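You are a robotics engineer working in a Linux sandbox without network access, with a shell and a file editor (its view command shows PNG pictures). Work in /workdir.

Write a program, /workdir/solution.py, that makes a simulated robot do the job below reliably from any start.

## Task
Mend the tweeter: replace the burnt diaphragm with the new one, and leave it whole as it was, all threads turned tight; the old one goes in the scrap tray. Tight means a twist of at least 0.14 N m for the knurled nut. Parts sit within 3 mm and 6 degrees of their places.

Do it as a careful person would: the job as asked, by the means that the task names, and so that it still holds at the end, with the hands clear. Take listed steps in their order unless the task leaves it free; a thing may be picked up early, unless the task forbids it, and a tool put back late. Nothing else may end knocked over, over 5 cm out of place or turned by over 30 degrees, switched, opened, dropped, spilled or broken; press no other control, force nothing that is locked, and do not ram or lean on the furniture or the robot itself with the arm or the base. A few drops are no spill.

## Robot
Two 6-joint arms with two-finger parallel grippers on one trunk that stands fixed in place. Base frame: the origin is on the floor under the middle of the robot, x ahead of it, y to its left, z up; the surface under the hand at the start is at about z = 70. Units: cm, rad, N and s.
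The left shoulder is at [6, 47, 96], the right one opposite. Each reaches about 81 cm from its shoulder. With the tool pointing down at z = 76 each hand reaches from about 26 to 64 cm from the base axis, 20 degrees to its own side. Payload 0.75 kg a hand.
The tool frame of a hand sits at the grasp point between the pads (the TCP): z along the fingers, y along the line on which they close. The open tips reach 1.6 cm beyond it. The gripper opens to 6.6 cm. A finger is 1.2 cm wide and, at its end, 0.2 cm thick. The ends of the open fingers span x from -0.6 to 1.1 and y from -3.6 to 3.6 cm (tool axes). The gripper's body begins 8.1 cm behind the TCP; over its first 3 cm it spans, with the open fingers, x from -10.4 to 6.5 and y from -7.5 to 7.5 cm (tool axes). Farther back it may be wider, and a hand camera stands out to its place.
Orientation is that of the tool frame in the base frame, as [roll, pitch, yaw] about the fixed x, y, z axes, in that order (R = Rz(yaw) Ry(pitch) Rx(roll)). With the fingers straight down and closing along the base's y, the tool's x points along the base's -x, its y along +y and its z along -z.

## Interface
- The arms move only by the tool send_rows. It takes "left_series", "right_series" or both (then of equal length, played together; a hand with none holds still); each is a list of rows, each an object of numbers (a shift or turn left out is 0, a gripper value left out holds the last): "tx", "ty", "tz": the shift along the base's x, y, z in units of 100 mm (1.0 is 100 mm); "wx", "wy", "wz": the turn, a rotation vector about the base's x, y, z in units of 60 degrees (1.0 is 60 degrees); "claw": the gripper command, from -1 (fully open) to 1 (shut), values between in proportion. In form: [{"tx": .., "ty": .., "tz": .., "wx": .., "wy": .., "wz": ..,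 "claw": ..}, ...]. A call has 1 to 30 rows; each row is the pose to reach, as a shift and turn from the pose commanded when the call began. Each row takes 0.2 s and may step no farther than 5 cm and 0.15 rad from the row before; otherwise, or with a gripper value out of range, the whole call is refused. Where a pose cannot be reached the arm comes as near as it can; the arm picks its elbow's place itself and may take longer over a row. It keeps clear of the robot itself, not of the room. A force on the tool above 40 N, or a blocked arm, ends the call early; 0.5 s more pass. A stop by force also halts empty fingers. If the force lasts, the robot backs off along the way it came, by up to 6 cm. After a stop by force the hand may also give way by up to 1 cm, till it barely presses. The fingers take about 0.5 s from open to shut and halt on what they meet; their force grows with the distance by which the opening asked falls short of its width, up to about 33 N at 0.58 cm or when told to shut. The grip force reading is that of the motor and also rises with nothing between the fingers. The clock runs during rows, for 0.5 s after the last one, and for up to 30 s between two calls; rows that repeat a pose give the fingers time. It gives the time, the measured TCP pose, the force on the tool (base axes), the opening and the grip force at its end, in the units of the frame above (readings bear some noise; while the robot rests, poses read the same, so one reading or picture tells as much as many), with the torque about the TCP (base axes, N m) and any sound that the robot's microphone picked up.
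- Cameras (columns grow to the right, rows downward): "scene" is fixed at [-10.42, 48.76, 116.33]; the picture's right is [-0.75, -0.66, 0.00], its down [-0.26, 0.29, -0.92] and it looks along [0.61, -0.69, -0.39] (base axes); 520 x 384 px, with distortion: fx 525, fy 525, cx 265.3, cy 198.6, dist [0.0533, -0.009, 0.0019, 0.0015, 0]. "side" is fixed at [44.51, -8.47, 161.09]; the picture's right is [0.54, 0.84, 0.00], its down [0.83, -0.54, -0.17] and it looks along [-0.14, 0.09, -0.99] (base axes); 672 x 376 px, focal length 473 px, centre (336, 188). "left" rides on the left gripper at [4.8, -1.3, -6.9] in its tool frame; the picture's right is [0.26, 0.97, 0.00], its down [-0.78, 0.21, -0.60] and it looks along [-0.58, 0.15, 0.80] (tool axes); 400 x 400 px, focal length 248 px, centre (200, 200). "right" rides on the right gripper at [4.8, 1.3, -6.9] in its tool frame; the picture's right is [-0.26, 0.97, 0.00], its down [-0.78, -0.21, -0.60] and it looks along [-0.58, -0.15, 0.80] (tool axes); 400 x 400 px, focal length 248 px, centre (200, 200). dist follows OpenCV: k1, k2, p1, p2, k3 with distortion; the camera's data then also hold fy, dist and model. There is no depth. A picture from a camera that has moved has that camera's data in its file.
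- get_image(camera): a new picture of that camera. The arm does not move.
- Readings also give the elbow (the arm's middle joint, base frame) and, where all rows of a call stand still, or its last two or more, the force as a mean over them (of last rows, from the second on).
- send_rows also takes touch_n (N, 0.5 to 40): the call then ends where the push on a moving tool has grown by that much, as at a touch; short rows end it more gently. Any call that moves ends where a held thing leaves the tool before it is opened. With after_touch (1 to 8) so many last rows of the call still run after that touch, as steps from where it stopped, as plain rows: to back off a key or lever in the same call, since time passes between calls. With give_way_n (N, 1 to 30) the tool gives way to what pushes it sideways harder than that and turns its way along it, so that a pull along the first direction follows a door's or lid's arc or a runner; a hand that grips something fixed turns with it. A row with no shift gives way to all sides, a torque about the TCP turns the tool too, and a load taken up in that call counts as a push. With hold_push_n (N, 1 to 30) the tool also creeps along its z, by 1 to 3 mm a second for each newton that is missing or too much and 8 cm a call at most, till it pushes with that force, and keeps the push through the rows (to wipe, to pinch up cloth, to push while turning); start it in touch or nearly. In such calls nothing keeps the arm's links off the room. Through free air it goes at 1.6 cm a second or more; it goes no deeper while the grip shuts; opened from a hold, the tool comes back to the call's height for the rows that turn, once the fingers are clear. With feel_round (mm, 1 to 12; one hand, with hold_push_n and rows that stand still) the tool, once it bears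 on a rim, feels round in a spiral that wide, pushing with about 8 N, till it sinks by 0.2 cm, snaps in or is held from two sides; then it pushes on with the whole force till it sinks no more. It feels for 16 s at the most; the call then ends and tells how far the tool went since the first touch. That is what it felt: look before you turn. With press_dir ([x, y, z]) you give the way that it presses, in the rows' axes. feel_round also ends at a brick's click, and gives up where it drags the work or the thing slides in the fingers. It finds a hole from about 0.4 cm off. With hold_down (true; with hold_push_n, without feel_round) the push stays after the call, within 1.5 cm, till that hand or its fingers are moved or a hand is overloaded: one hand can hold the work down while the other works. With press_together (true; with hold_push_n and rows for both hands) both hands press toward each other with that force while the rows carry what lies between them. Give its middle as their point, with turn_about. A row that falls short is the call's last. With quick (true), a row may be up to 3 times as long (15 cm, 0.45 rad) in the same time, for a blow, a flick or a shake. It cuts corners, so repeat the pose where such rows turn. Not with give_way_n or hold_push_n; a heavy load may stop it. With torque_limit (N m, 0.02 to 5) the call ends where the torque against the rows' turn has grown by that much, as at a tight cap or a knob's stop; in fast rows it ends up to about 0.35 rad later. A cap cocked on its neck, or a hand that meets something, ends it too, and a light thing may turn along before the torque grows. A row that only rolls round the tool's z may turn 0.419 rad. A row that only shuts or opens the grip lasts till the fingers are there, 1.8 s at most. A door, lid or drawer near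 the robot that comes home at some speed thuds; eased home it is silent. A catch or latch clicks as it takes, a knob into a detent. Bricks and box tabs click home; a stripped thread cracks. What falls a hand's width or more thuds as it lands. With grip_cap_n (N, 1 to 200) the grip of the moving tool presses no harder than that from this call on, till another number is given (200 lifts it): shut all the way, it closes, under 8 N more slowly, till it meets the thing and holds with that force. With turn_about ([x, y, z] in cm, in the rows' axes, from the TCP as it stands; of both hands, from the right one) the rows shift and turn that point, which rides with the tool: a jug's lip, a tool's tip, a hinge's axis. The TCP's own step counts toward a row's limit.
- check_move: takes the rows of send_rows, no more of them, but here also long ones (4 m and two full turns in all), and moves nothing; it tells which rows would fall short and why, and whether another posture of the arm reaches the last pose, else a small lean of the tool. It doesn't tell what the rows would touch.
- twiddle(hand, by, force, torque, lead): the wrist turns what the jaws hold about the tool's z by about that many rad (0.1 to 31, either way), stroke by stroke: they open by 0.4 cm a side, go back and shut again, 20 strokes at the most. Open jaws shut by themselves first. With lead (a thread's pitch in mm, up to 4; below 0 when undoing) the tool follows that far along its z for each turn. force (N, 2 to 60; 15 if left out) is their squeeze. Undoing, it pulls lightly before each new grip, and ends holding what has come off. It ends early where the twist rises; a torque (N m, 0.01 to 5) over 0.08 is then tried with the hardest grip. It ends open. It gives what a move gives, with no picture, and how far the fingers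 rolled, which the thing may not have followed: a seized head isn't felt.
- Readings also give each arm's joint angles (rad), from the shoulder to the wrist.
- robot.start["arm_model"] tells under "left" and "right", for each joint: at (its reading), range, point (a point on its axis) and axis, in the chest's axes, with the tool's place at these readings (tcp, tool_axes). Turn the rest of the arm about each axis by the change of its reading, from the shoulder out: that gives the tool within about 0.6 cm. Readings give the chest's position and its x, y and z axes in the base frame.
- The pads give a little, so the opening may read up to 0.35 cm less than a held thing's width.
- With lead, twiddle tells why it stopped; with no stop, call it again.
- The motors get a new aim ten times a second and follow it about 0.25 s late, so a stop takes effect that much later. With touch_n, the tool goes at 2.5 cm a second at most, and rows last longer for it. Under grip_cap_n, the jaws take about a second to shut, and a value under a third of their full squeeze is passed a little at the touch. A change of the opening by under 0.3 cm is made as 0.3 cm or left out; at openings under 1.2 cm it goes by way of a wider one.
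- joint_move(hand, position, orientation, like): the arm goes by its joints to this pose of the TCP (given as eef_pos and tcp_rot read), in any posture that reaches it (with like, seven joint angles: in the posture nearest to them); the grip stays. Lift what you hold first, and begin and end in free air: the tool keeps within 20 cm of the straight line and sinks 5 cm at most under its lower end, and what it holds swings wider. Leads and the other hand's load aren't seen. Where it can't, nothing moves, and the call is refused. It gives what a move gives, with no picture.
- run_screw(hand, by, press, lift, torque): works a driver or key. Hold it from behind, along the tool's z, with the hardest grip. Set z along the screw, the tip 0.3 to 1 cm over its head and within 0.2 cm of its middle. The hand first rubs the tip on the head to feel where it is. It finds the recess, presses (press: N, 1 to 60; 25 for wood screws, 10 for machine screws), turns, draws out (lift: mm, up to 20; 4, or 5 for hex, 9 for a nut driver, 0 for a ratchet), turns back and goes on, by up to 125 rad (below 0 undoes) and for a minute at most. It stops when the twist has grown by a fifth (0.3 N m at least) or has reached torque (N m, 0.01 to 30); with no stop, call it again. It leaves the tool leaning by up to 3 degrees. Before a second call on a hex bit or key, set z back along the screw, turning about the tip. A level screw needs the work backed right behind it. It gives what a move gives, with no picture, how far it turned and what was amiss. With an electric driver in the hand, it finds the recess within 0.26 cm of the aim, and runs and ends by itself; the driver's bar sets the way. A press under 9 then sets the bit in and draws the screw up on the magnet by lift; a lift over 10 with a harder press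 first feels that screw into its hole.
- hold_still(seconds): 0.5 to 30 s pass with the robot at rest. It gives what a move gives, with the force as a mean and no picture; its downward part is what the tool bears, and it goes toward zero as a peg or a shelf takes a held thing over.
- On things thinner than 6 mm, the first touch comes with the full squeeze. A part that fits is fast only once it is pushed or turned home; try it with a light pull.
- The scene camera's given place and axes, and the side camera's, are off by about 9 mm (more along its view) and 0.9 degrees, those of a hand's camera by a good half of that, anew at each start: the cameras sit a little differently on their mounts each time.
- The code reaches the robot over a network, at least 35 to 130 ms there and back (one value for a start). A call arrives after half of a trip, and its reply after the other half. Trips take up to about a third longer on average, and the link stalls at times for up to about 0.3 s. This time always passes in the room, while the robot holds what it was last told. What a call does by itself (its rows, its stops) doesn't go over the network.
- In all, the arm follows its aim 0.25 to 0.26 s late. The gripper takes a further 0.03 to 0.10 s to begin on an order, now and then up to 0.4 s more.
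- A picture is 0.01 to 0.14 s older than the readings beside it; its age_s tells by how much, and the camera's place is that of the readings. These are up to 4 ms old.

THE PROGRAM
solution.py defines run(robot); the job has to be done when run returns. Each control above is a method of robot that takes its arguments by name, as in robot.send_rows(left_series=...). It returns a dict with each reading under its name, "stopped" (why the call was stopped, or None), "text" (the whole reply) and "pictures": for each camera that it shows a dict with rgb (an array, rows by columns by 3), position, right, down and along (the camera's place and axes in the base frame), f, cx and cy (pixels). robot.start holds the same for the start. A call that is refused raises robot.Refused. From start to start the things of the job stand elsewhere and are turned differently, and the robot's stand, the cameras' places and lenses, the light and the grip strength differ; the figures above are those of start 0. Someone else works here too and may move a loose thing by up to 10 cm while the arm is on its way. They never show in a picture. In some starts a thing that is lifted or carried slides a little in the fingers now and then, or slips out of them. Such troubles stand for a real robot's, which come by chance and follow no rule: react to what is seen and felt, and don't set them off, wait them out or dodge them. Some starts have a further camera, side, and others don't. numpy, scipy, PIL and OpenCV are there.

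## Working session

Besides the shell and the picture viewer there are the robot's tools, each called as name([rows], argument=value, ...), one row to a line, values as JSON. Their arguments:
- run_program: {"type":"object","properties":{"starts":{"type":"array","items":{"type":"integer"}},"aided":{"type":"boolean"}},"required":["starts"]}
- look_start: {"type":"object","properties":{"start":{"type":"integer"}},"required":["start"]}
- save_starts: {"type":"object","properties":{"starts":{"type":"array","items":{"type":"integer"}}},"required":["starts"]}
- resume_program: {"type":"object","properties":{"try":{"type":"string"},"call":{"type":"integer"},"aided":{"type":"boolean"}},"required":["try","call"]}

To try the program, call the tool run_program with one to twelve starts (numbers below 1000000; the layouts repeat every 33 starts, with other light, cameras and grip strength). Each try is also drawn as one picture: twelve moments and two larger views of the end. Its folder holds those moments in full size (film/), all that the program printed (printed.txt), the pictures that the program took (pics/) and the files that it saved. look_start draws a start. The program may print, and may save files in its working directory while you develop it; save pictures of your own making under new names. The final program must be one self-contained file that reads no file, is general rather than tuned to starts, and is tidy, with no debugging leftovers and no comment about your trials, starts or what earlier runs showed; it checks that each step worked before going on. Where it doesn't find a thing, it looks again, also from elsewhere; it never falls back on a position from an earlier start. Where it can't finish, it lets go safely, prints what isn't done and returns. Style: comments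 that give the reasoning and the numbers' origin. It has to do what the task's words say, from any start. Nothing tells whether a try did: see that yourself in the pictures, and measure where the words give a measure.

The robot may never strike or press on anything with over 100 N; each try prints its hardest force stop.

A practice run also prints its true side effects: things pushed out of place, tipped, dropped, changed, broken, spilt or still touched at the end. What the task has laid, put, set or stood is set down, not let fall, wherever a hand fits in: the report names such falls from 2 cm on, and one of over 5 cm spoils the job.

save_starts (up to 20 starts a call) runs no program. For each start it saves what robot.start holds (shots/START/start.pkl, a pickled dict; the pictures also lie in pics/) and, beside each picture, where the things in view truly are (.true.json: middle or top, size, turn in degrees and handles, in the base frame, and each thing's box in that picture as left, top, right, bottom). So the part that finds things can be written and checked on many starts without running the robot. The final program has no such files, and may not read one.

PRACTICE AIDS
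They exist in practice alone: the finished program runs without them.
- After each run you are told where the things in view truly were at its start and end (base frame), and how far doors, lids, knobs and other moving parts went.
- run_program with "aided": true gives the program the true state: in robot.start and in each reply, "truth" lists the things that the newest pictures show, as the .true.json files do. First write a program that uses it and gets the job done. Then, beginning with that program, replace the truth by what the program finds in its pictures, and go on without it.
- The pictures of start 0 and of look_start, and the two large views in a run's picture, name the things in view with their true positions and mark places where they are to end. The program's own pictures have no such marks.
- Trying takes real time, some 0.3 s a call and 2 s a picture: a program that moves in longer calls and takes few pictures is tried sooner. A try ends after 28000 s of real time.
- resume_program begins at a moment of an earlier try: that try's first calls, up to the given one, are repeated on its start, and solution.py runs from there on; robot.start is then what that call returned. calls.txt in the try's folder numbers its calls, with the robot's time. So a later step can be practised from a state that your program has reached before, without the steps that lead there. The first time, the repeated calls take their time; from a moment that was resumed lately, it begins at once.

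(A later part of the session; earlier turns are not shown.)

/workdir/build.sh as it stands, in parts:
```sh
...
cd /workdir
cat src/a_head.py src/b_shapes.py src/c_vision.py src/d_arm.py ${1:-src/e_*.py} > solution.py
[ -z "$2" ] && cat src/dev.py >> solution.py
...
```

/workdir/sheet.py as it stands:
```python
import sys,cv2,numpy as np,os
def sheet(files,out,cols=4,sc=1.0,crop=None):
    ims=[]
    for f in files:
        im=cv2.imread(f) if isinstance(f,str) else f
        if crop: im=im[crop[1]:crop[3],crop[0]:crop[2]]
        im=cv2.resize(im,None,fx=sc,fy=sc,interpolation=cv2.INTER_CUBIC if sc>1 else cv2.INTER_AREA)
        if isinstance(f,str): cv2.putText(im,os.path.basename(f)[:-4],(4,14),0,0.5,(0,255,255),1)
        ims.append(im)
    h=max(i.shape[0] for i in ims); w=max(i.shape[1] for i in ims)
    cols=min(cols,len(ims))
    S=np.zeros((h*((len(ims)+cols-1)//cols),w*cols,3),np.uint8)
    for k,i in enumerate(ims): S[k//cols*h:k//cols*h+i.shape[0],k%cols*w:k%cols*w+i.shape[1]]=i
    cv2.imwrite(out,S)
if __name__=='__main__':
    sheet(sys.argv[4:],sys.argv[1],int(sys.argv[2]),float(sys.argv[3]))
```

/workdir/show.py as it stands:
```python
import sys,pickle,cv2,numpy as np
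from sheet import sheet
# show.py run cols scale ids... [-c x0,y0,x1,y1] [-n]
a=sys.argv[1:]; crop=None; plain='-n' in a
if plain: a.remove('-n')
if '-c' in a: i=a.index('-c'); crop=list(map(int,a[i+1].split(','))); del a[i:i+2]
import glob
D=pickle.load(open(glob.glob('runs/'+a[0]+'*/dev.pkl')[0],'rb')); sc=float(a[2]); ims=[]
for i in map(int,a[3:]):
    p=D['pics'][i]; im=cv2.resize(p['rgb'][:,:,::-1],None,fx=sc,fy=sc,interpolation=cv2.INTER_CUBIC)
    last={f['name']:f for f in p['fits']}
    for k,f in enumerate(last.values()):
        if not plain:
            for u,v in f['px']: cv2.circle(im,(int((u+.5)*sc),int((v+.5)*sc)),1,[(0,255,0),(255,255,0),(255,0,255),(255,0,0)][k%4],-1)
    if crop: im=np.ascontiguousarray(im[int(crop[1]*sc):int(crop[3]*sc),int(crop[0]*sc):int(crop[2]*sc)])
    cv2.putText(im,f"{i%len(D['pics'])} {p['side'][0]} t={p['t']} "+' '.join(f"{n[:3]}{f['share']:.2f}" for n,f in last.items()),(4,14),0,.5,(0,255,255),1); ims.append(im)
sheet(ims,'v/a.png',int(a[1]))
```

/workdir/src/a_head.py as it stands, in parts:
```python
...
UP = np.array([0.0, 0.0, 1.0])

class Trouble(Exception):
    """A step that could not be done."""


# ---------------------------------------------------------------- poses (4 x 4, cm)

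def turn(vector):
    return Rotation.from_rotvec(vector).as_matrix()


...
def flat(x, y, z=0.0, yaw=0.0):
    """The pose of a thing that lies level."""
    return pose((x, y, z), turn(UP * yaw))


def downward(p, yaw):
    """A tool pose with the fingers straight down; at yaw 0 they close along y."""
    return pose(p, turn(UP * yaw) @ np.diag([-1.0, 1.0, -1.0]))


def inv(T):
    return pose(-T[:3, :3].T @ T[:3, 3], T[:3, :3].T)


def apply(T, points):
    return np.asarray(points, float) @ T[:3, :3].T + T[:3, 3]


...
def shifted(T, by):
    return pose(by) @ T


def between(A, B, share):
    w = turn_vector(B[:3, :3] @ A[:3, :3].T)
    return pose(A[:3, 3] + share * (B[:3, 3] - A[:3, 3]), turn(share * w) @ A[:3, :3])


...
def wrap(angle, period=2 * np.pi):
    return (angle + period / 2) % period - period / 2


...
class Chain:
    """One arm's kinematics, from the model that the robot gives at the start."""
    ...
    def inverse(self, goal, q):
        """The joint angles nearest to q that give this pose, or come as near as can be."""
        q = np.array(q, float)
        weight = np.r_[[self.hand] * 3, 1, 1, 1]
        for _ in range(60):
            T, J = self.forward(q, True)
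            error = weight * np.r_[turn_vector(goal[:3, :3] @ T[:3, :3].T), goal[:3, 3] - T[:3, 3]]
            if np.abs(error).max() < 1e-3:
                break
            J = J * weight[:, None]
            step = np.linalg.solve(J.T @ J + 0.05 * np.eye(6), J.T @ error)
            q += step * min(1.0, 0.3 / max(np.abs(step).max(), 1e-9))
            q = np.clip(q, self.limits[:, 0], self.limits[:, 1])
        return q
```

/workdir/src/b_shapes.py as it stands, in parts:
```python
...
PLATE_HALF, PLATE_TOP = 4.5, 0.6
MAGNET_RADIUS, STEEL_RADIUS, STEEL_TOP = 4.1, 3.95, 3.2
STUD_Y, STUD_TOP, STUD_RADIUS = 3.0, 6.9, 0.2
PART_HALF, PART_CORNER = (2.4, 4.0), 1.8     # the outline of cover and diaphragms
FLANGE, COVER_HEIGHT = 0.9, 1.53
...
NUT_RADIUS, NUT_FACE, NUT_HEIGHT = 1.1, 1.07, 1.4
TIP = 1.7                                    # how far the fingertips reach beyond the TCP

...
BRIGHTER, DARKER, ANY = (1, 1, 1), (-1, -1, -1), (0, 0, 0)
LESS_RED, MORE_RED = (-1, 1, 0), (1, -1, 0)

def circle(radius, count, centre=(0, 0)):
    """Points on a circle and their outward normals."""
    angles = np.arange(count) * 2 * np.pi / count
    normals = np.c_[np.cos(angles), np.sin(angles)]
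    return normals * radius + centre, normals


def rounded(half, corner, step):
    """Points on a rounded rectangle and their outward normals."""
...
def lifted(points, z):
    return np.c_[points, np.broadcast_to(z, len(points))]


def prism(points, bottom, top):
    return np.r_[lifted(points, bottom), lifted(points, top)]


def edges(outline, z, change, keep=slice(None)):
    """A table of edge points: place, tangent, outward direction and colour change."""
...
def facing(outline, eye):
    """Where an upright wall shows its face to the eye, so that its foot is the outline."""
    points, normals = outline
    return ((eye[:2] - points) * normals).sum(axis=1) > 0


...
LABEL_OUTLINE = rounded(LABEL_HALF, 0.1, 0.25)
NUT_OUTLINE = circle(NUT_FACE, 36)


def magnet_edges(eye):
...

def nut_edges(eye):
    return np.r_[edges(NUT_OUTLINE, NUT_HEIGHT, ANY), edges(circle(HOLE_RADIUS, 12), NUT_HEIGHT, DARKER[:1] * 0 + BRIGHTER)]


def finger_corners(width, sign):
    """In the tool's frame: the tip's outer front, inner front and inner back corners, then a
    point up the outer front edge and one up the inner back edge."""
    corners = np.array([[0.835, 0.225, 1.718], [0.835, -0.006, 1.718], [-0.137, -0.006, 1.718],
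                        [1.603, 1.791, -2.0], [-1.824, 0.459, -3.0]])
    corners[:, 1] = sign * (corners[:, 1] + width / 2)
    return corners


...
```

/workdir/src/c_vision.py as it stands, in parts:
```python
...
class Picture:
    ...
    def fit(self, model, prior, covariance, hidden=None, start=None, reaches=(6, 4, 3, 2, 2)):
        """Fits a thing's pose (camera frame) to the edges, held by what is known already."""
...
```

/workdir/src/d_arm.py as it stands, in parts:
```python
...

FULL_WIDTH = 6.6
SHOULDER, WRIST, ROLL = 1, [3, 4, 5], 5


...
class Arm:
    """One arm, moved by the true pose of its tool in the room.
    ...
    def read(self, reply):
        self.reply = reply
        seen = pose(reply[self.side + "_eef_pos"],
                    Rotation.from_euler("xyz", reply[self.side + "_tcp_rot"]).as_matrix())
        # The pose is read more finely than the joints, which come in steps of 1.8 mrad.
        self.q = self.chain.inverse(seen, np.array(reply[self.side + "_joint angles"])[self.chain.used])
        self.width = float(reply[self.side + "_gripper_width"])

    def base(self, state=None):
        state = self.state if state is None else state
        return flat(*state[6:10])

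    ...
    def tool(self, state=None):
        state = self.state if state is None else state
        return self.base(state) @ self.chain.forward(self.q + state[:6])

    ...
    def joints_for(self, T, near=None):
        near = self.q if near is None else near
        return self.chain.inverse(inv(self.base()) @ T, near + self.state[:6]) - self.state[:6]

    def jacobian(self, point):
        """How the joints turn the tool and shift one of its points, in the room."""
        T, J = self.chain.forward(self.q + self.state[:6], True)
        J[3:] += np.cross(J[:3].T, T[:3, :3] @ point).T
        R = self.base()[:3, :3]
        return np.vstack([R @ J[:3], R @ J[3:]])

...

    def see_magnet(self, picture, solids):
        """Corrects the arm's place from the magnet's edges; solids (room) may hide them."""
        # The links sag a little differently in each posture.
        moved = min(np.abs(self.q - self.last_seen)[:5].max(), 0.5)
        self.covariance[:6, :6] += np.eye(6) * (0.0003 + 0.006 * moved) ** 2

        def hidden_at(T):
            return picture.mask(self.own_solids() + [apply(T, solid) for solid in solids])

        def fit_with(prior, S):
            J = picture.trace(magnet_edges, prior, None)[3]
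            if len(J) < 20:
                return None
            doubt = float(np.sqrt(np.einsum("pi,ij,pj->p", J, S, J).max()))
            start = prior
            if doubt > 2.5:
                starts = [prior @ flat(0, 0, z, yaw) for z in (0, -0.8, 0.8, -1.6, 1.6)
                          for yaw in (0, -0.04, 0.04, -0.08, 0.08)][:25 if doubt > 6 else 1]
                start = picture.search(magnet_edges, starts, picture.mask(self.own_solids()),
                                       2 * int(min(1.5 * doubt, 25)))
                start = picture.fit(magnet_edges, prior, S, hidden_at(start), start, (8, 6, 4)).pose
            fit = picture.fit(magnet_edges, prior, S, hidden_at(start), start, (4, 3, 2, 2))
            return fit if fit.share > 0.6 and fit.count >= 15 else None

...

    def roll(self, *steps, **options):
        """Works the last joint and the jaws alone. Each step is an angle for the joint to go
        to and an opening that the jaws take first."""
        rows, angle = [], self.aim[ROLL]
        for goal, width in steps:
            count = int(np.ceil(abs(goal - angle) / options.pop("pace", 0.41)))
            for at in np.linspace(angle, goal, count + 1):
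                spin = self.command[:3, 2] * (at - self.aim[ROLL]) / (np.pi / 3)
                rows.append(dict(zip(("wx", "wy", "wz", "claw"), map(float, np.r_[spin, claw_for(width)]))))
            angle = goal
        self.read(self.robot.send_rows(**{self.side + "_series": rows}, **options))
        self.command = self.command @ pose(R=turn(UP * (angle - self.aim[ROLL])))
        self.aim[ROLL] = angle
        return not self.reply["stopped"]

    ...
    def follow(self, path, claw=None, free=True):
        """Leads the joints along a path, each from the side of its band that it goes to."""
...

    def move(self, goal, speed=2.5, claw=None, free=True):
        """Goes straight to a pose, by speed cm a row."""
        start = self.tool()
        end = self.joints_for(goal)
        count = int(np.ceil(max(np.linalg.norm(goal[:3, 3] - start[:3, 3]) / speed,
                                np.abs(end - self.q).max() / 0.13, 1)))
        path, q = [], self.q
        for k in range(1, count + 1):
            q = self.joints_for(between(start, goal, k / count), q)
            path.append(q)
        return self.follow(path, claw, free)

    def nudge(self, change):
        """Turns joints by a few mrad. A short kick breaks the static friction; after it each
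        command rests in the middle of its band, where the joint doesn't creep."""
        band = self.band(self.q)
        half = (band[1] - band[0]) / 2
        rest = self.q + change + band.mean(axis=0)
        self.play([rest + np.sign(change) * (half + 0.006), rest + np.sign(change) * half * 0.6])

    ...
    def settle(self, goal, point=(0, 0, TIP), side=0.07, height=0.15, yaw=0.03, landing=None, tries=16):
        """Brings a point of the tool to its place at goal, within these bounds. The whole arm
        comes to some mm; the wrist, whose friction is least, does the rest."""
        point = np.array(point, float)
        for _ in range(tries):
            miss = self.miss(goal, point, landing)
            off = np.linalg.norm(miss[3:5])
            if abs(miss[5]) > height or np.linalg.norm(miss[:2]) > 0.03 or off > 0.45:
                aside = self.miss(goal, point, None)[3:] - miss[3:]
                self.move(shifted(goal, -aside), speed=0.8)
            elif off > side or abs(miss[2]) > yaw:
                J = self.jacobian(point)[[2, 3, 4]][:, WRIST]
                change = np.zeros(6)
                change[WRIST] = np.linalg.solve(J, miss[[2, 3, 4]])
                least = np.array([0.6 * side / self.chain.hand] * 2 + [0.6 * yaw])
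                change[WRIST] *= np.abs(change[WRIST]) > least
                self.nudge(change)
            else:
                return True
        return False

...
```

```bash
cd /workdir && head -12 runs/009_start4/printed.txt | cut -c1-200 && python3 show.py 009 3 1.5 6 7 9 10 11 12 -n
```

```text
[[-3.054  3.054]
 [-1.815  1.222]
 [ 0.035  3.107]
 [-3.054  3.054]
 [-1.833  2.199]
 [-3.054  3.054]]
   pic 2 r t=8.3 magnet 0.92/61 innov mm [ 3.7 -4.9  1.3] deg [-2.29  0.4  -3.98]
   pic 3 r t=11.1 magnet 0.81/63 innov mm [-0.7 -0.5  0.2] deg [ 0.03  0.07 -0.07]
   pic 4 r t=13.1 magnet 0.88/69 innov mm [ 0.1 -0.  -0.3] deg [-0.12  0.07 -0.02]
   pic 5 r t=17.4 magnet 0.76/55 innov mm [ 0.3  0.3 -0.1] deg [-0.06 -0.09 -0.02]
   settle True calls 0 miss mm [ 1.2 -0.6  0.2] deg [ 0.2 -0.2 -0. ]
   pic 6 r t=19.2 magnet 0.77/44 innov mm [0.5 0.2 0. ] deg [ 0.06  0.07 -0.02]
```

View /workdir/v/a.png

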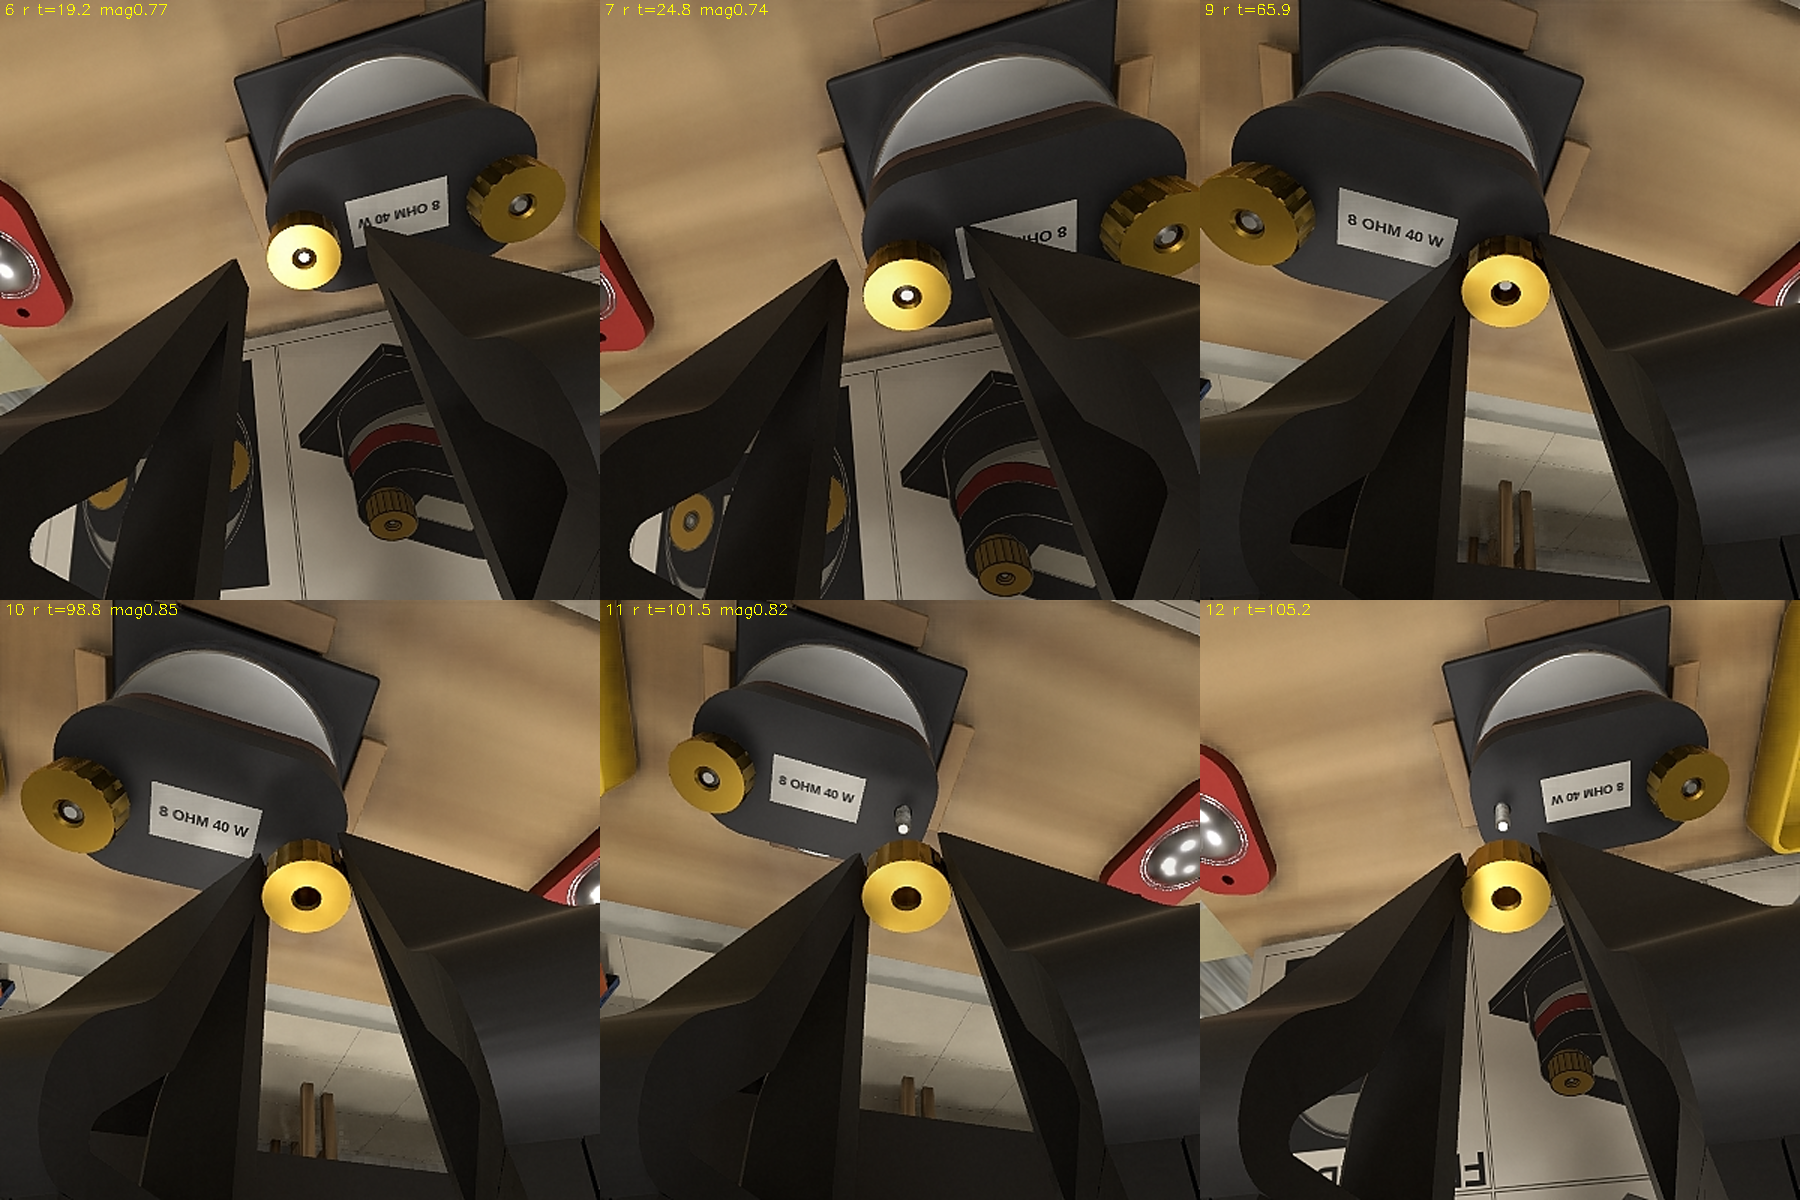

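```bash
cd /workdir
python3 - <<'E'
import json,pickle,numpy as np,cv2
from sheet import sheet
ims=[]
for s in (4,13):
    st=pickle.load(open(f'shots/{s}/start.pkl','rb'))
    T={t['name']:t for t in json.load(open(f'shots/{s}/pics/000_scene.true.json'))['things']}
    c=np.array(T['driver magnet']['centre']);c[2]=71.2
    for cam in ('scene','side'):
        if cam not in st['pictures']: continue
        p=st['pictures'][cam]; im=cv2.resize(np.array(p['rgb'])[:,:,::-1],None,fx=1.5,fy=1.5)
        R=np.array([p['right'],p['down'],p['along']])
        def pr(P):
            q=R@(np.array(P)+c-p['position']); return tuple(int(1.5*v) for v in (p['cx']+p['f']*q[0]/q[2],p['cy']+p['f']*q[1]/q[2]))
        for xt,col in ((27.15,(0,255,0)),(21.2,(255,0,255))):
            P=[(7.85,-21,0),(7.85,21,0),(xt,21,26.5),(xt,-21,26.5)]
            cv2.polylines(im,[np.array([pr(x) for x in P])],True,col,1)
        cv2.polylines(im,[np.array([pr(x) for x in [(-12.5,-22.5,0),(-12.5,22.5,0),(27.5,22.5,0),(27.5,-22.5,0)]])],True,(255,255,0),1)
        ims.append(im)
sheet(ims,'v/a.png',2)
for s in range(33):
    T={}
    import glob
    for f in glob.glob(f'shots/{s}/pics/*.true.json'): T.update({t['name']:t for t in json.load(open(f))['things']})
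    c=np.array(T['driver magnet']['centre']);c[2]=71.2
    print(s,c[:2],'new',np.round(T['new diaphragm']['centre']-c,1),T['new diaphragm']['yaw'],'tray',np.round(T['scrap tray']['centre']-c,1)[:2],T['scrap tray']['yaw'],'leaf',np.round(T['tweeter leaflet']['centre']-c,1)[:2],T['tweeter leaflet']['yaw'])
E
```

```text
0 [43.5 -2. ] new [  0.1 -15.2   0.8] 96.0 tray [ 1. 15.] -90.0 leaf [17.5  0. ] -90.0
1 [43.5 -2. ] new [ -6.6 -10.8   0.8] 68.0 tray [ 1. 15.] -90.0 leaf [17.5  0. ] -90.0
2 [43.5  8. ] new [ -4.3 -15.3   0.8] -97.0 tray [ 1. 15.] -90.0 leaf [17.5  0. ] -90.0
3 [43.5  8. ] new [-1.8 -9.8  0.8] -152.0 tray [ 1. 15.] -90.0 leaf [17.5  0. ] -90.0
4 [38.5 -2. ] new [ -0.3 -18.3   0.8] -13.0 tray [ 1. 15.] -90.0 leaf [17.5  0. ] -90.0
5 [38.5 -2. ] new [  0.7 -17.7   0.8] -3.0 tray [ 1. 15.] -90.0 leaf [17.5  0. ] -90.0
6 [38.5  8. ] new [ -1.4 -12.1   0.8] 41.0 tray [ 1. 15.] -90.0 leaf [17.5  0. ] -90.0
7 [33.5 -2. ] new [-3.6 -9.5  0.8] -20.0 tray [ 1. 15.] -90.0 leaf [17.5  0. ] -90.0
8 [43.5 -2. ] new [ -3.3 -18.5   0.8] -112.0 tray [ 1. 15.] -90.0 leaf [17.5  0. ] -90.0
9 [43.5 -2. ] new [ -2.5 -16.4   0.8] -18.0 tray [ 1. 15.] -90.0 leaf [17.5  0. ] -90.0
10 [33.5 -2. ] new [ -1.  -10.5   0.8] -16.0 tray [ 1. 15.] -90.0 leaf [17.5  0. ] -90.0
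11 [38.5  3. ] new [ -0.7 -20.5   0.8] 151.0 tray [-3.  12.2] 171.0 leaf [17.5  0. ] -90.0
12 [43.5 -2. ] new [ -2.5 -10.6   0.8] -47.0 tray [ 1. 15.] -90.0 leaf [17.5  0. ] -90.0
13 [38.5 -2. ] new [ -0.7 -19.6   0.8] 17.0 tray [ 1. 15.] -90.0 leaf [17.5  0. ] -90.0
14 [43.5 -2. ] new [  0.2 -17.2   0.8] 16.0 tray [ 1. 15.] -90.0 leaf [17.5  0. ] -90.0
15 [38.5  3. ] new [ -4.6 -11.9   0.8] -56.0 tray [ 1. 15.] -90.0 leaf [17.5  0. ] -90.0
16 [38.5 -2. ] new [ -4.4 -15.8   0.8] 37.0 tray [ 1. 15.] -90.0 leaf [17.5  0. ] -90.0
17 [33.5 -2. ] new [ -1.7 -16.    0.8] 146.0 tray [ 1. 15.] -90.0 leaf [17.5  0. ] -90.0
18 [38.5  3. ] new [ -3.5 -15.2   0.8] 166.0 tray [ 1. 15.] -90.0 leaf [17.5  0. ] -90.0
19 [43.5  3. ] new [ -1.9 -18.8   0.8] -89.0 tray [ 1. 15.] -90.0 leaf [17.5  0. ] -90.0
20 [43.5 -2. ] new [ -3.4 -13.3   0.8] 24.0 tray [ 1. 15.] -90.0 leaf [17.5  0. ] -90.0
21 [38.5 -2. ] new [  1.7 -14.9   0.8] -177.0 tray [-1.6 11.9] 4.0 leaf [17.5  0. ] -90.0
22 [33.5  3. ] new [ -0.3 -18.9   0.8] -30.0 tray [ 1. 15.] -90.0 leaf [17.5  0. ] -90.0
23 [43.5  8. ] new [ -3.5 -10.9   0.8] 23.0 tray [ 1. 15.] -90.0 leaf [17.5  0. ] -90.0
24 [38.5 -2. ] new [  2.  -17.9   0.8] 158.0 tray [ 1. 15.] -90.0 leaf [17.5  0. ] -90.0
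25 [43.5 -2. ] new [ -6.2 -12.6   0.8] -46.0 tray [ 1. 15.] -90.0 leaf [17.5  0. ] -90.0
26 [33.5 -2. ] new [ -1.6 -15.9   0.8] -28.0 tray [ 1. 15.] -90.0 leaf [17.5  0. ] -90.0
27 [43.5 -2. ] new [ -1.8 -13.8   0.8] -136.0 tray [ 1. 15.] -90.0 leaf [17.5  0. ] -90.0
28 [43.5  3. ] new [ -3.9 -10.8   0.8] 7.0 tray [ 1. 15.] -90.0 leaf [17.5  0. ] -90.0
29 [43.5 -2. ] new [ -1.5 -12.9   0.8] -113.0 tray [ 1. 15.] -90.0 leaf [17.5  0. ] -90.0
30 [43.5  3. ] new [ -1.9 -20.9   0.8] -140.0 tray [ 1. 15.] -90.0 leaf [17.5  0. ] -90.0
31 [43.5 -2. ] new [-9.   1.7  0.8] -87.0 tray [ 1. 15.] -90.0 leaf [17.5  0. ] -90.0
32 [33.5  3. ] new [  1.3 -13.2   0.8] 158.0 tray [ 1. 15.] -90.0 leaf [17.5  0. ] -90.0
```

View /workdir/v/a.png

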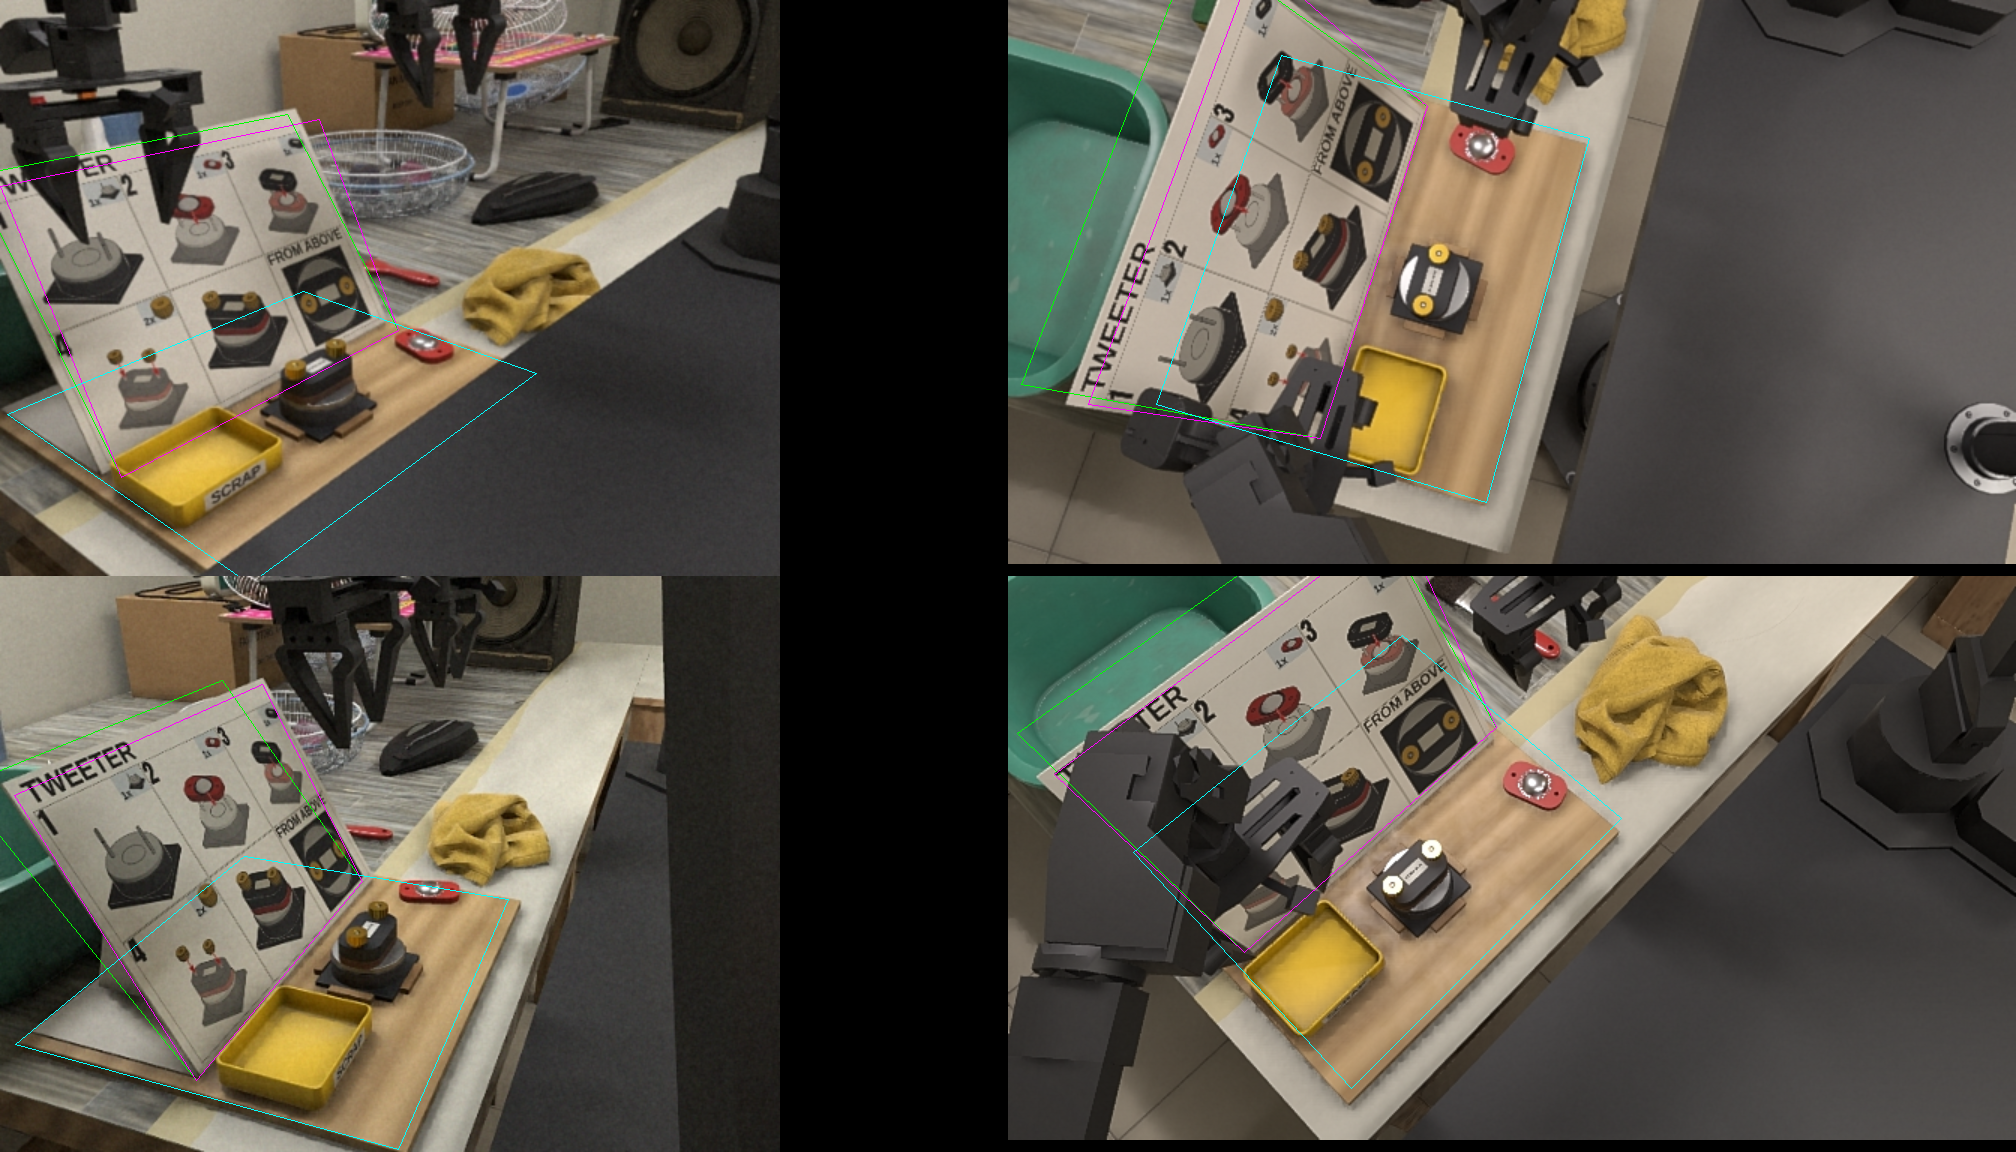

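```bash
cd /workdir && python3 - <<'E'
import pickle,numpy as np
st=pickle.load(open('shots/4/start.pkl','rb'))
def ray(p,u,v):
    R=np.array([p['right'],p['down'],p['along']]); return R.T@np.array([(u-p['cx'])/p['f'],(v-p['cy'])/p['f'],1])
sc,sd=st['pictures']['scene'],st['pictures']['side']
n1=np.cross(ray(sc,220/1.5,574/1.5),ray(sc,716/1.5,208/1.5)); n2=np.cross(ray(sd,(1694-1008)/1.5,0),ray(sd,(1556-1008)/1.5,563/1.5))
for y in (-40,0,20):
    A=np.array([n1,n2,[0,1,0]]); b=[n1@sc['position'],n2@sd['position'],y]; print(np.linalg.solve(A,b))
print([k for k in st if k not in('pictures',)]); print(st['text'][:1500])
E
```

```text
[ 19.14226919 -40.          84.07554453]
[18.32305281  0.         83.50120254]
[17.91344463 20.         83.21403155]
['stopped', 'text', 'time', 'left_eef_pos', 'left_tcp_rot', 'left_wrist_force', 'left_wrist_torque', 'left_gripper_width', 'left_grip_force', 'left_joint angles', 'left_elbow', 'right_eef_pos', 'right_tcp_rot', 'right_wrist_force', 'right_wrist_torque', 'right_gripper_width', 'right_grip_force', 'right_joint angles', 'right_elbow', 'chest position', 'chest axes', 'arm_model']
time: 0.0
left_eef_pos: [38.17, 17.07, 98.63]
left_tcp_rot: [3.131, -0.009, 3.14]
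left_wrist_force: [0.2, -0.2, -0.6]
left_wrist_torque: [0.01, 0.01, 0.0]
left_gripper_width: 6.6
left_grip_force: 0.0
left_joint angles: [0.75, 0.298, 0.0, 1.415, -0.002, 1.44, 0.747]
left_elbow: [16.59, 37.1, 122.9]
right_eef_pos: [31.86, -15.4, 104.53]
right_tcp_rot: [-3.133, -0.007, -3.141]
right_wrist_force: [0.4, 0.6, 0.4]
right_wrist_torque: [-0.03, -0.02, -0.03]
right_gripper_width: 6.6
right_grip_force: 0.0
right_joint angles: [0.885, 0.175, 0.0, 1.396, 0.002, 1.581, 0.883]
right_elbow: [12.99, -38.41, 124.49]
chest position: [0.01, -0.01, 95.98]
chest axes: [[1.0, -0.0002, 0.0], [0.0002, 1.0, 0.0], [0.0, 0.0, 1.0]]
```

```bash
cd /workdir
python3 - <<'E'
s=open('src/a_head.py').read()
s=s.replace('''            q = np.clip(q, self.limits[:, 0], self.limits[:, 1])
''','''            # The last joint turns all but full circle; its callers choose the way round.
            q[:-1] = np.clip(q[:-1], self.limits[:-1, 0], self.limits[:-1, 1])
''')
s=s.replace('''def between(A, B, share):''','''def raised(T, by):
    return shifted(T, UP * by)


def turned(T, vector, about):
    return pose(about) @ pose(R=turn(vector)) @ pose(-np.asarray(about, float)) @ T


def between(A, B, share):''')
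s=s.replace('''class Trouble(Exception):
    """A step that could not be done."""
''','''class Trouble(Exception):
    """A step that could not be done."""


class Lost(Exception):
    """A thing is not where it was thought to be, in the hand or on the board."""
''')
open('src/a_head.py','w').write(s)

s=open('src/d_arm.py').read()
old=s[s.index('    def move(self, goal'):s.index('    def nudge(')]
new='''    def route(self, goals, speed):
        """Joint angles along straight lines through these poses, by speed cm a row."""
        path, start, q = [], self.tool(), self.q
        for goal in map(self.within_reach, goals):
            end = q
            for share in (0.5, 1):
                end = self.joints_for(between(start, goal, share), end)
            detour = np.eye(6)[ROLL] * (wrap(end[ROLL]) - end[ROLL])
            count = int(np.ceil(max(np.linalg.norm(goal[:3, 3] - start[:3, 3]) / speed,
                                    np.abs(end + detour - q).max() / 0.13, 1)))
            for share in np.arange(1, count + 1) / count:
                q = self.joints_for(self.within_reach(between(start, goal, share)), q)
                path.append(q + share * detour)
            # A repeated row keeps the lagging arm from cutting the corner.
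            path.append(path[-1])
            start, q = goal, path[-1]
        return path[:-1]

    def move(self, *goals, speed=2.5, claw=None, free=True):
        return self.follow(self.route(goals, speed), claw, free)

'''
s=s.replace(old,new)
s=s.replace('''    def jacobian(self, point):''','''    def slack(self, T):
        """How much farther the wrist could stretch at a pose, or at each of many."""
        wrist = T[..., :3, 3] - self.chain.hand * T[..., :3, 2]
        return self.chain.span - np.linalg.norm(wrist - apply(self.base(), self.chain.shoulder), axis=-1)

    def within_reach(self, T, pivot=None):
        """Leans a pose, about its fingertips or a pivot, till the elbow stays a little bent."""
        pivot = apply(T, (0, 0, TIP)) if pivot is None else pivot
        axis = np.cross(pivot - apply(self.base(), self.chain.shoulder), UP)
        for _ in range(200):
            if self.slack(T) > LEAST_SLACK:
                break
            T = turned(T, 0.003 * axis / np.linalg.norm(axis), pivot)
        return T

    def jacobian(self, point):''')
s=s.replace('''FULL_WIDTH = 6.6
''','''FULL_WIDTH = 6.6
LEAST_SLACK = 0.7      # cm short of full stretch, which leaves the elbow bent by 0.3 rad
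''')
s=s.replace('''        point = np.array(point, float)
        for _ in range(tries):''','''        point = np.array(point, float)
        goal = self.within_reach(goal, apply(goal, point))
        for _ in range(tries):''')
s=s.replace('''    def see_magnet(self, picture, solids):''','''    def doubt_magnet(self):
        """Work on the tweeter may shift it by 1 mm and turn it by a degree between its cleats."""
        swing = 0.015 * np.array([-self.state[7], self.state[6], 0, 1])
        self.covariance[6:10, 6:10] += np.outer(swing, swing) + np.diag([0.08, 0.08, 0, 0]) ** 2

    def see_magnet(self, picture, solids):''')
s=s.replace("return fit if fit.share > 0.6 and fit.count >= 15 else None","return fit if fit.share > 0.55 and fit.count >= 15 else None")
s=s.replace('''        rows, angle = [], self.aim[ROLL]
        for goal, width in steps:
            count = int(np.ceil(abs(goal - angle) / options.pop("pace", 0.41)))''','''        rows, angle = [], self.aim[ROLL]
        for goal, width in steps:
            count = int(np.ceil(abs(goal - angle) / pace))''').replace("def roll(self, *steps, **options):","def roll(self, *steps, pace=0.41, **options):")
open('src/d_arm.py','w').write(s)

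s=open('src/b_shapes.py').read()
old=s[s.index('def nut_edges(eye):'):s.index('def finger_corners')]
new='''def nut_edges(eye):
    wall = circle(NUT_RADIUS, 36)
    return np.r_[edges(NUT_OUTLINE, NUT_HEIGHT, ANY), edges(wall, 0.0, ANY, facing(wall, eye))]


def tray_edges(eye):
    return edges(TRAY_OUTLINE, np.where(facing(TRAY_OUTLINE, eye), 0.0, TRAY_HEIGHT), LESS_YELLOW)


'''
s=s.replace(old,new)
s=s.replace('''LESS_RED, MORE_RED = (-1, 1, 0), (1, -1, 0)''','''LESS_YELLOW = (-0.5, -0.5, 1)''')
s=s.replace('''TIP = 1.7 ''','''TRAY_HALF, TRAY_CORNER, TRAY_HEIGHT, TRAY_FLOOR = (5.25, 6.25), 1.0, 2.8, 0.4
CLEAT_HALF, CLEAT_TOP = 5.55, 0.9
BOARD_FRONT, BOARD_SIDE, BOARD_HEIGHT = -12.5, 22.5, 1.2
LEAFLET_FOOT, LEAFLET_LEAN = 7.85, 0.53      # it stands behind the tweeter and leans back
TIP = 1.7 ''')
s=s.replace('''NUT_OUTLINE = circle(NUT_FACE, 36)
''','''NUT_OUTLINE = circle(NUT_FACE, 36)
TRAY_OUTLINE = rounded(TRAY_HALF, TRAY_CORNER, 0.5)
''')
s+='''
def hand_points(width):
    """Points on the outside of the fingers, the camera and the body, in the tool's frame."""
    fingers = [(x, side * (width / 2 + 0.3 + 0.45 * up), TIP - up)
               for up in (0, 0.8, 1.6, 3.0, 4.7) for side in (1, -1)
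               for x in (-0.6 - 0.3 * up, 0.25, 1.1 + 0.2 * up)]
    camera = [(7.5, y, -5.5) for y in (-3.5, 3.5)]
    body = [(x, y, -8.1) for x in (-10.4, 6.5) for y in (-7.5, 7.5)]
    return np.array(fingers + camera + body)

'''
open('src/b_shapes.py','w').write(s)
E
cat > src/e_room.py <<'E'

# ---------------------------------------------------------------- the things and the room

class Kind:
    """The shape of a thing, with its frame in the middle of its foot, and how it is held."""

    def __init__(self, half, corner, height, edges, colour, dome=0.0, hold=0.0):
        self.half, self.corner, self.height = np.array(half), corner, height
        self.edges, self.colour, self.top = edges, colour, height + dome
        self.round = half[0] == half[1]
        self.outline = rounded(half, corner, 0.5)[0] if not self.round else circle(corner, 16)[0]
        self.solids = [prism(self.outline, 0.0, height)]
        if dome:
            self.solids.append(np.r_[lifted(circle(1.9, 12)[0], height), lifted(circle(0.9, 12)[0], self.top)])
        self.hold = hold                    # the fingertips' height above its foot
        self.width = 2 * half[0]
        self.opening = self.width + 1.15    # the arm comes down within 3 mm of its aim

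    def grasps(self):
        """Tool poses in its frame, with a cost for each. A flat part is held across its
        width, its middle at the middle of the pads; a lean about the line on which they close
        gains reach and leaves them flat on its sides."""
        tips = UP * self.hold
        if self.round:
            return [(downward(tips + UP * TIP, yaw), 0.0) for yaw in np.arange(12) * np.pi / 6]
        return [(turned(downward(tips + UP * TIP, yaw) @ pose((-0.3, 0, 0)), (lean, 0, 0), tips), 15 * abs(lean))
                for yaw in (np.pi / 2, -np.pi / 2) for lean in (0, 0.08, -0.08, 0.16, -0.16)]


NUT = Kind((NUT_RADIUS, NUT_RADIUS), NUT_RADIUS, NUT_HEIGHT, nut_edges, "brass", hold=0.35)
COVER = Kind(PART_HALF, PART_CORNER, COVER_HEIGHT, cover_edges, "black", hold=0.45)
NEW = Kind(PART_HALF, PART_CORNER, FLANGE, diaphragm_edges, "red", dome=0.8, hold=0.2)
BURNT = Kind(PART_HALF, PART_CORNER, FLANGE, diaphragm_edges, "brown", dome=0.8, hold=0.2)
TRAY = Kind(TRAY_HALF, TRAY_CORNER, TRAY_HEIGHT, tray_edges, "yellow")

STUDS, ASIDE, IN_TRAY, HELD = "on the studs", "aside", "in the tray", "in the hand"


class Thing:
    def __init__(self, name, kind, seat=None, place=ASIDE):
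        self.name, self.kind, self.seat, self.place = name, kind, seat, place
        self.rest = seat if place == STUDS else None    # its pose when no hand has it
        self.arm = self.grip = None                     # else the arm, and its pose in the tool

    @property
    def pose(self):
        return self.arm.tool() @ self.grip if self.place == HELD else self.rest

    def lies(self, T, place):
        self.rest, self.place, self.arm, self.grip = T, place, None, None


class Room:
    """What stands where, and what follows from that for seeing and for moving."""

    def __init__(self):
        self.tray = Thing("scrap tray", TRAY)
        self.new = Thing("new diaphragm", NEW, flat(0, 0, STEEL_TOP))
        self.burnt = Thing("burnt diaphragm", BURNT, flat(0, 0, STEEL_TOP), STUDS)
        self.cover = Thing("cover", COVER, flat(0, 0, STEEL_TOP + FLANGE), STUDS)
        self.nuts = [Thing(name, NUT, flat(0, y, STEEL_TOP + FLANGE + COVER_HEIGHT), STUDS)
                     for name, y in (("right nut", -STUD_Y), ("left nut", STUD_Y))]
        self.things = [self.tray, self.new, self.burnt, self.cover] + self.nuts

    def known(self, skip=()):
        return [thing for thing in self.things if thing.pose is not None and thing not in skip]

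    def solids(self, skip=(), above=-np.inf, magnet=True):
        """Convex pieces of all that reaches above a height, and so may hide what lies there."""
        solids = [prism(circle(STUD_RADIUS + 0.05, 8, (0, y))[0], STEEL_TOP, STUD_TOP) for y in (-STUD_Y, STUD_Y)]
        if magnet:
            solids.append(prism(circle(MAGNET_RADIUS, 24)[0], PLATE_TOP, STEEL_TOP))
        solids += [apply(thing.pose, solid) for thing in self.known(skip) for solid in thing.kind.solids]
        return [np.c_[solid[:, :2], np.maximum(solid[:, 2], above)] for solid in solids
                if solid[:, 2].max() > above + 0.2]

    def gap(self, points, base, skip=(), tweeter=True):
        """The least distance from each set of points to anything in the room."""
        x, z = points[..., 0], points[..., 2]
        gap = (LEAFLET_FOOT + LEAFLET_LEAN * z - x) / np.hypot(1, LEAFLET_LEAN) - 0.5
        # The robot's own platform ends at x = 18.4 and z = 83.5 of its frame.
        gap = np.minimum(gap, np.maximum(x - base[0, 3] - 18.4, z - base[2, 3] - 83.5) - 0.5)
        boxes = [(thing.pose, thing.kind.half, thing.kind.corner, thing.kind.top)
                 for thing in self.known(skip) if thing.place != HELD and (tweeter or thing.place != STUDS)]
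        if tweeter:
            boxes += [(np.eye(4), (CLEAT_HALF, CLEAT_HALF), 2.5, CLEAT_TOP),
                      (np.eye(4), (MAGNET_RADIUS, MAGNET_RADIUS), MAGNET_RADIUS, STEEL_TOP),
                      (np.eye(4), (STUD_RADIUS, STUD_Y + STUD_RADIUS), 0.0, STUD_TOP)]
        for T, half, corner, top in boxes:
            local = apply(inv(T), points)
            beyond = np.abs(local[..., :2]) - half + corner
            side = np.linalg.norm(np.maximum(beyond, 0), axis=-1) + np.minimum(beyond.max(axis=-1), 0) - corner
            gap = np.minimum(gap, np.maximum(side, local[..., 2] - top))
        return gap.min(axis=-1)

    def strain(self, arm, thing, poses, on_studs):
        """A cost for holding a thing at each pose with each of its grasps: infinite where the
        arm can't, else rising as its reach, its wrist's range or the room runs short."""
        grasps, costs = zip(*thing.kind.grasps())
        tools = np.asarray(poses)[None] @ np.array(grasps)[:, None]
        slack = arm.slack(tools)
        points = hand_points(thing.kind.opening) @ tools[..., :3, :3].swapaxes(-1, -2) + tools[..., None, :3, 3]
        gap = self.gap(points, arm.base(), [thing], not on_studs)
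        roll = np.abs(arm.roll_for(tools))
        cost = (np.array(costs)[:, None] + 0.8 * np.maximum(3 - slack, 0) ** 2 + 4 * np.maximum(1.2 - gap, 0) ** 2
                + 0.1 * roll ** 2)
        # A lean of 2 degrees, which any grasp bears, gains the last 0.7 cm.
        return np.where((slack > LEAST_SLACK - 0.7) & (gap > 0.0) & (roll < 2.85), cost, np.inf)

    def free_spots(self, thing, base):
        """Poses on the bare board, and a cost for each: near the tweeter is best, with room
        for fingers round the neighbours."""
        yaws = [0.0] if thing.kind.round else np.arange(12) * np.pi / 6
        poses = np.array([flat(x, y, 0, yaw) for x in np.arange(BOARD_FRONT, LEAFLET_FOOT, 0.8)
                          for y in np.arange(-BOARD_SIDE, BOARD_SIDE, 1.0) for yaw in yaws])
        points = lifted(thing.kind.outline, 0.0) @ poses[:, :3, :3].swapaxes(1, 2) + poses[:, None, :3, 3]
        rim = np.minimum(points[..., 0] - BOARD_FRONT, BOARD_SIDE - np.abs(points[..., 1])).min(axis=1)
        gap = self.gap(points - UP * 5, base, [thing]) if False else self.gap(points, base, [thing])
        cost = 0.1 * np.linalg.norm(poses[:, :2, 3], axis=1) + np.maximum(2.5 - gap, 0) ** 2 + np.maximum(1.5 - rim, 0) ** 2
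        free = (gap > 0.85) & (rim > 0.3)
        return poses[free], cost[free]

    def targets(self, thing, place):
        """The poses that a thing may take in the tray or on the studs."""
        if place == IN_TRAY:
            return [self.tray.pose @ flat(0, 0, TRAY_FLOOR, yaw) for yaw in np.arange(4) * np.pi / 2]
        # The cover goes back the way round that it was; the diaphragm's ends are alike.
        turns = 12 if thing.kind.round else 1 if thing is self.cover else 2
        return [thing.seat @ flat(0, 0, 0, yaw) for yaw in np.arange(turns) * 2 * np.pi / turns]

    def plan(self, arms, thing, place):
        """The arm, grasp, target and kind of place for a thing's next move. Where no arm
        reaches both ends, it is first laid on a spot that both arms reach."""
        def strains(poses, at):
            skip, self.things = self.things, [t for t in self.things if not (at == IN_TRAY and t is self.tray)]
            costs = np.array([self.strain(arm, thing, poses, at == STUDS) for arm in arms])
            self.things = skip
            return costs

        taking = strains([thing.pose], thing.place)
        final = STUDS if place == ASIDE else place
        targets = self.targets(thing, final)
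        ending = strains(targets, final)
        ways = [(taking + ending, targets, final)] if place != ASIDE else []
        if place == ASIDE or ways[0][0].min() > RELAY_COST:
            spots, cost = self.free_spots(thing, arms[0].base())
            if len(spots):
                at_spot = strains(spots, ASIDE)
                onward = (at_spot + ending.min(axis=2, keepdims=True)).min(axis=(0, 1))
                if place == ASIDE:
                    # Keep the strip that both arms reach free for handing things over.
                    cost = cost + 1.5 * np.clip(np.min([arm.slack(raised(spots, 0) @ downward(UP * 2, 0)) for arm in arms], axis=0) + 4, 0, 4) * (
                        min(arm.slack(downward(UP * 6, 0)) for arm in arms) < 2)
                ways.append((taking + at_spot + onward + cost + RELAY_COST, spots, ASIDE))
        total, poses, at = min(ways, key=lambda way: way[0].min(), default=(np.array(np.inf), None, None))
        if not np.isfinite(total.min()):
            raise Trouble(f"no hand can bring the {thing.name} {place}")
        a, g, p = np.unravel_index(total.argmin(), total.shape)
        return arms[a], thing.kind.grasps()[g][0], poses[p], at


RELAY_COST = 6.0

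E
python3 - <<'E'
s=open('/workdir/src/d_arm.py').read()
s=s.replace('''    def within_reach(self''','''    def roll_for(self, T):
        """About where the last joint stands at upright poses: it makes up the difference
        between the tool's heading and the arm's."""
        def across(tool):
            out = tool[..., :2, 3] - apply(self.base(), self.chain.shoulder)[:2]
            return np.arctan2(out[..., 1], out[..., 0]) - np.arctan2(-tool[..., 0, 1], tool[..., 1, 1])

        return wrap(across(T) - across(self.base() @ self.chain.tool) + self.chain.zero[ROLL] * 0 + self.roll_zero) * self.roll_sign

    def within_reach(self''')
open('/workdir/src/d_arm.py','w').write(s)
import pickle,numpy as np
exec(open('/workdir/src/a_head.py').read())
st=pickle.load(open('/workdir/shots/4/start.pkl','rb'))
for side in ('left','right'):
    c=Chain(st,side); q0=np.array(st[side+'_joint angles'])[c.used]
    for p,yaw in (((38,0,78),0),((38,0,78),.5),((38,10,78),0)):
        q=c.inverse(downward(p,yaw),q0); out=np.array(p)-c.shoulder
        print(side,np.round(q,3),np.arctan2(out[1],out[0])-yaw)
E
```

```text
left [9.730e-01 9.920e-01 8.990e-01 1.000e-03 1.251e+00 9.720e-01] -0.9732091682463986
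left [9.730e-01 9.920e-01 8.990e-01 1.000e-03 1.251e+00 1.472e+00] -1.4732091682463986
left [8.580e-01 7.110e-01 1.456e+00 1.000e-03 9.750e-01 8.570e-01] -0.8578857469821147
right [9.730e-01 9.930e-01 8.960e-01 1.000e-03 1.253e+00 9.720e-01] 0.9731574957823995
right [0.973 0.993 0.896 0.    1.253 0.472] 0.4731574957823995
right [1.059e+00 1.086e+00 4.360e-01 1.000e-03 1.468e+00 1.058e+00] 1.0593320655538006
```

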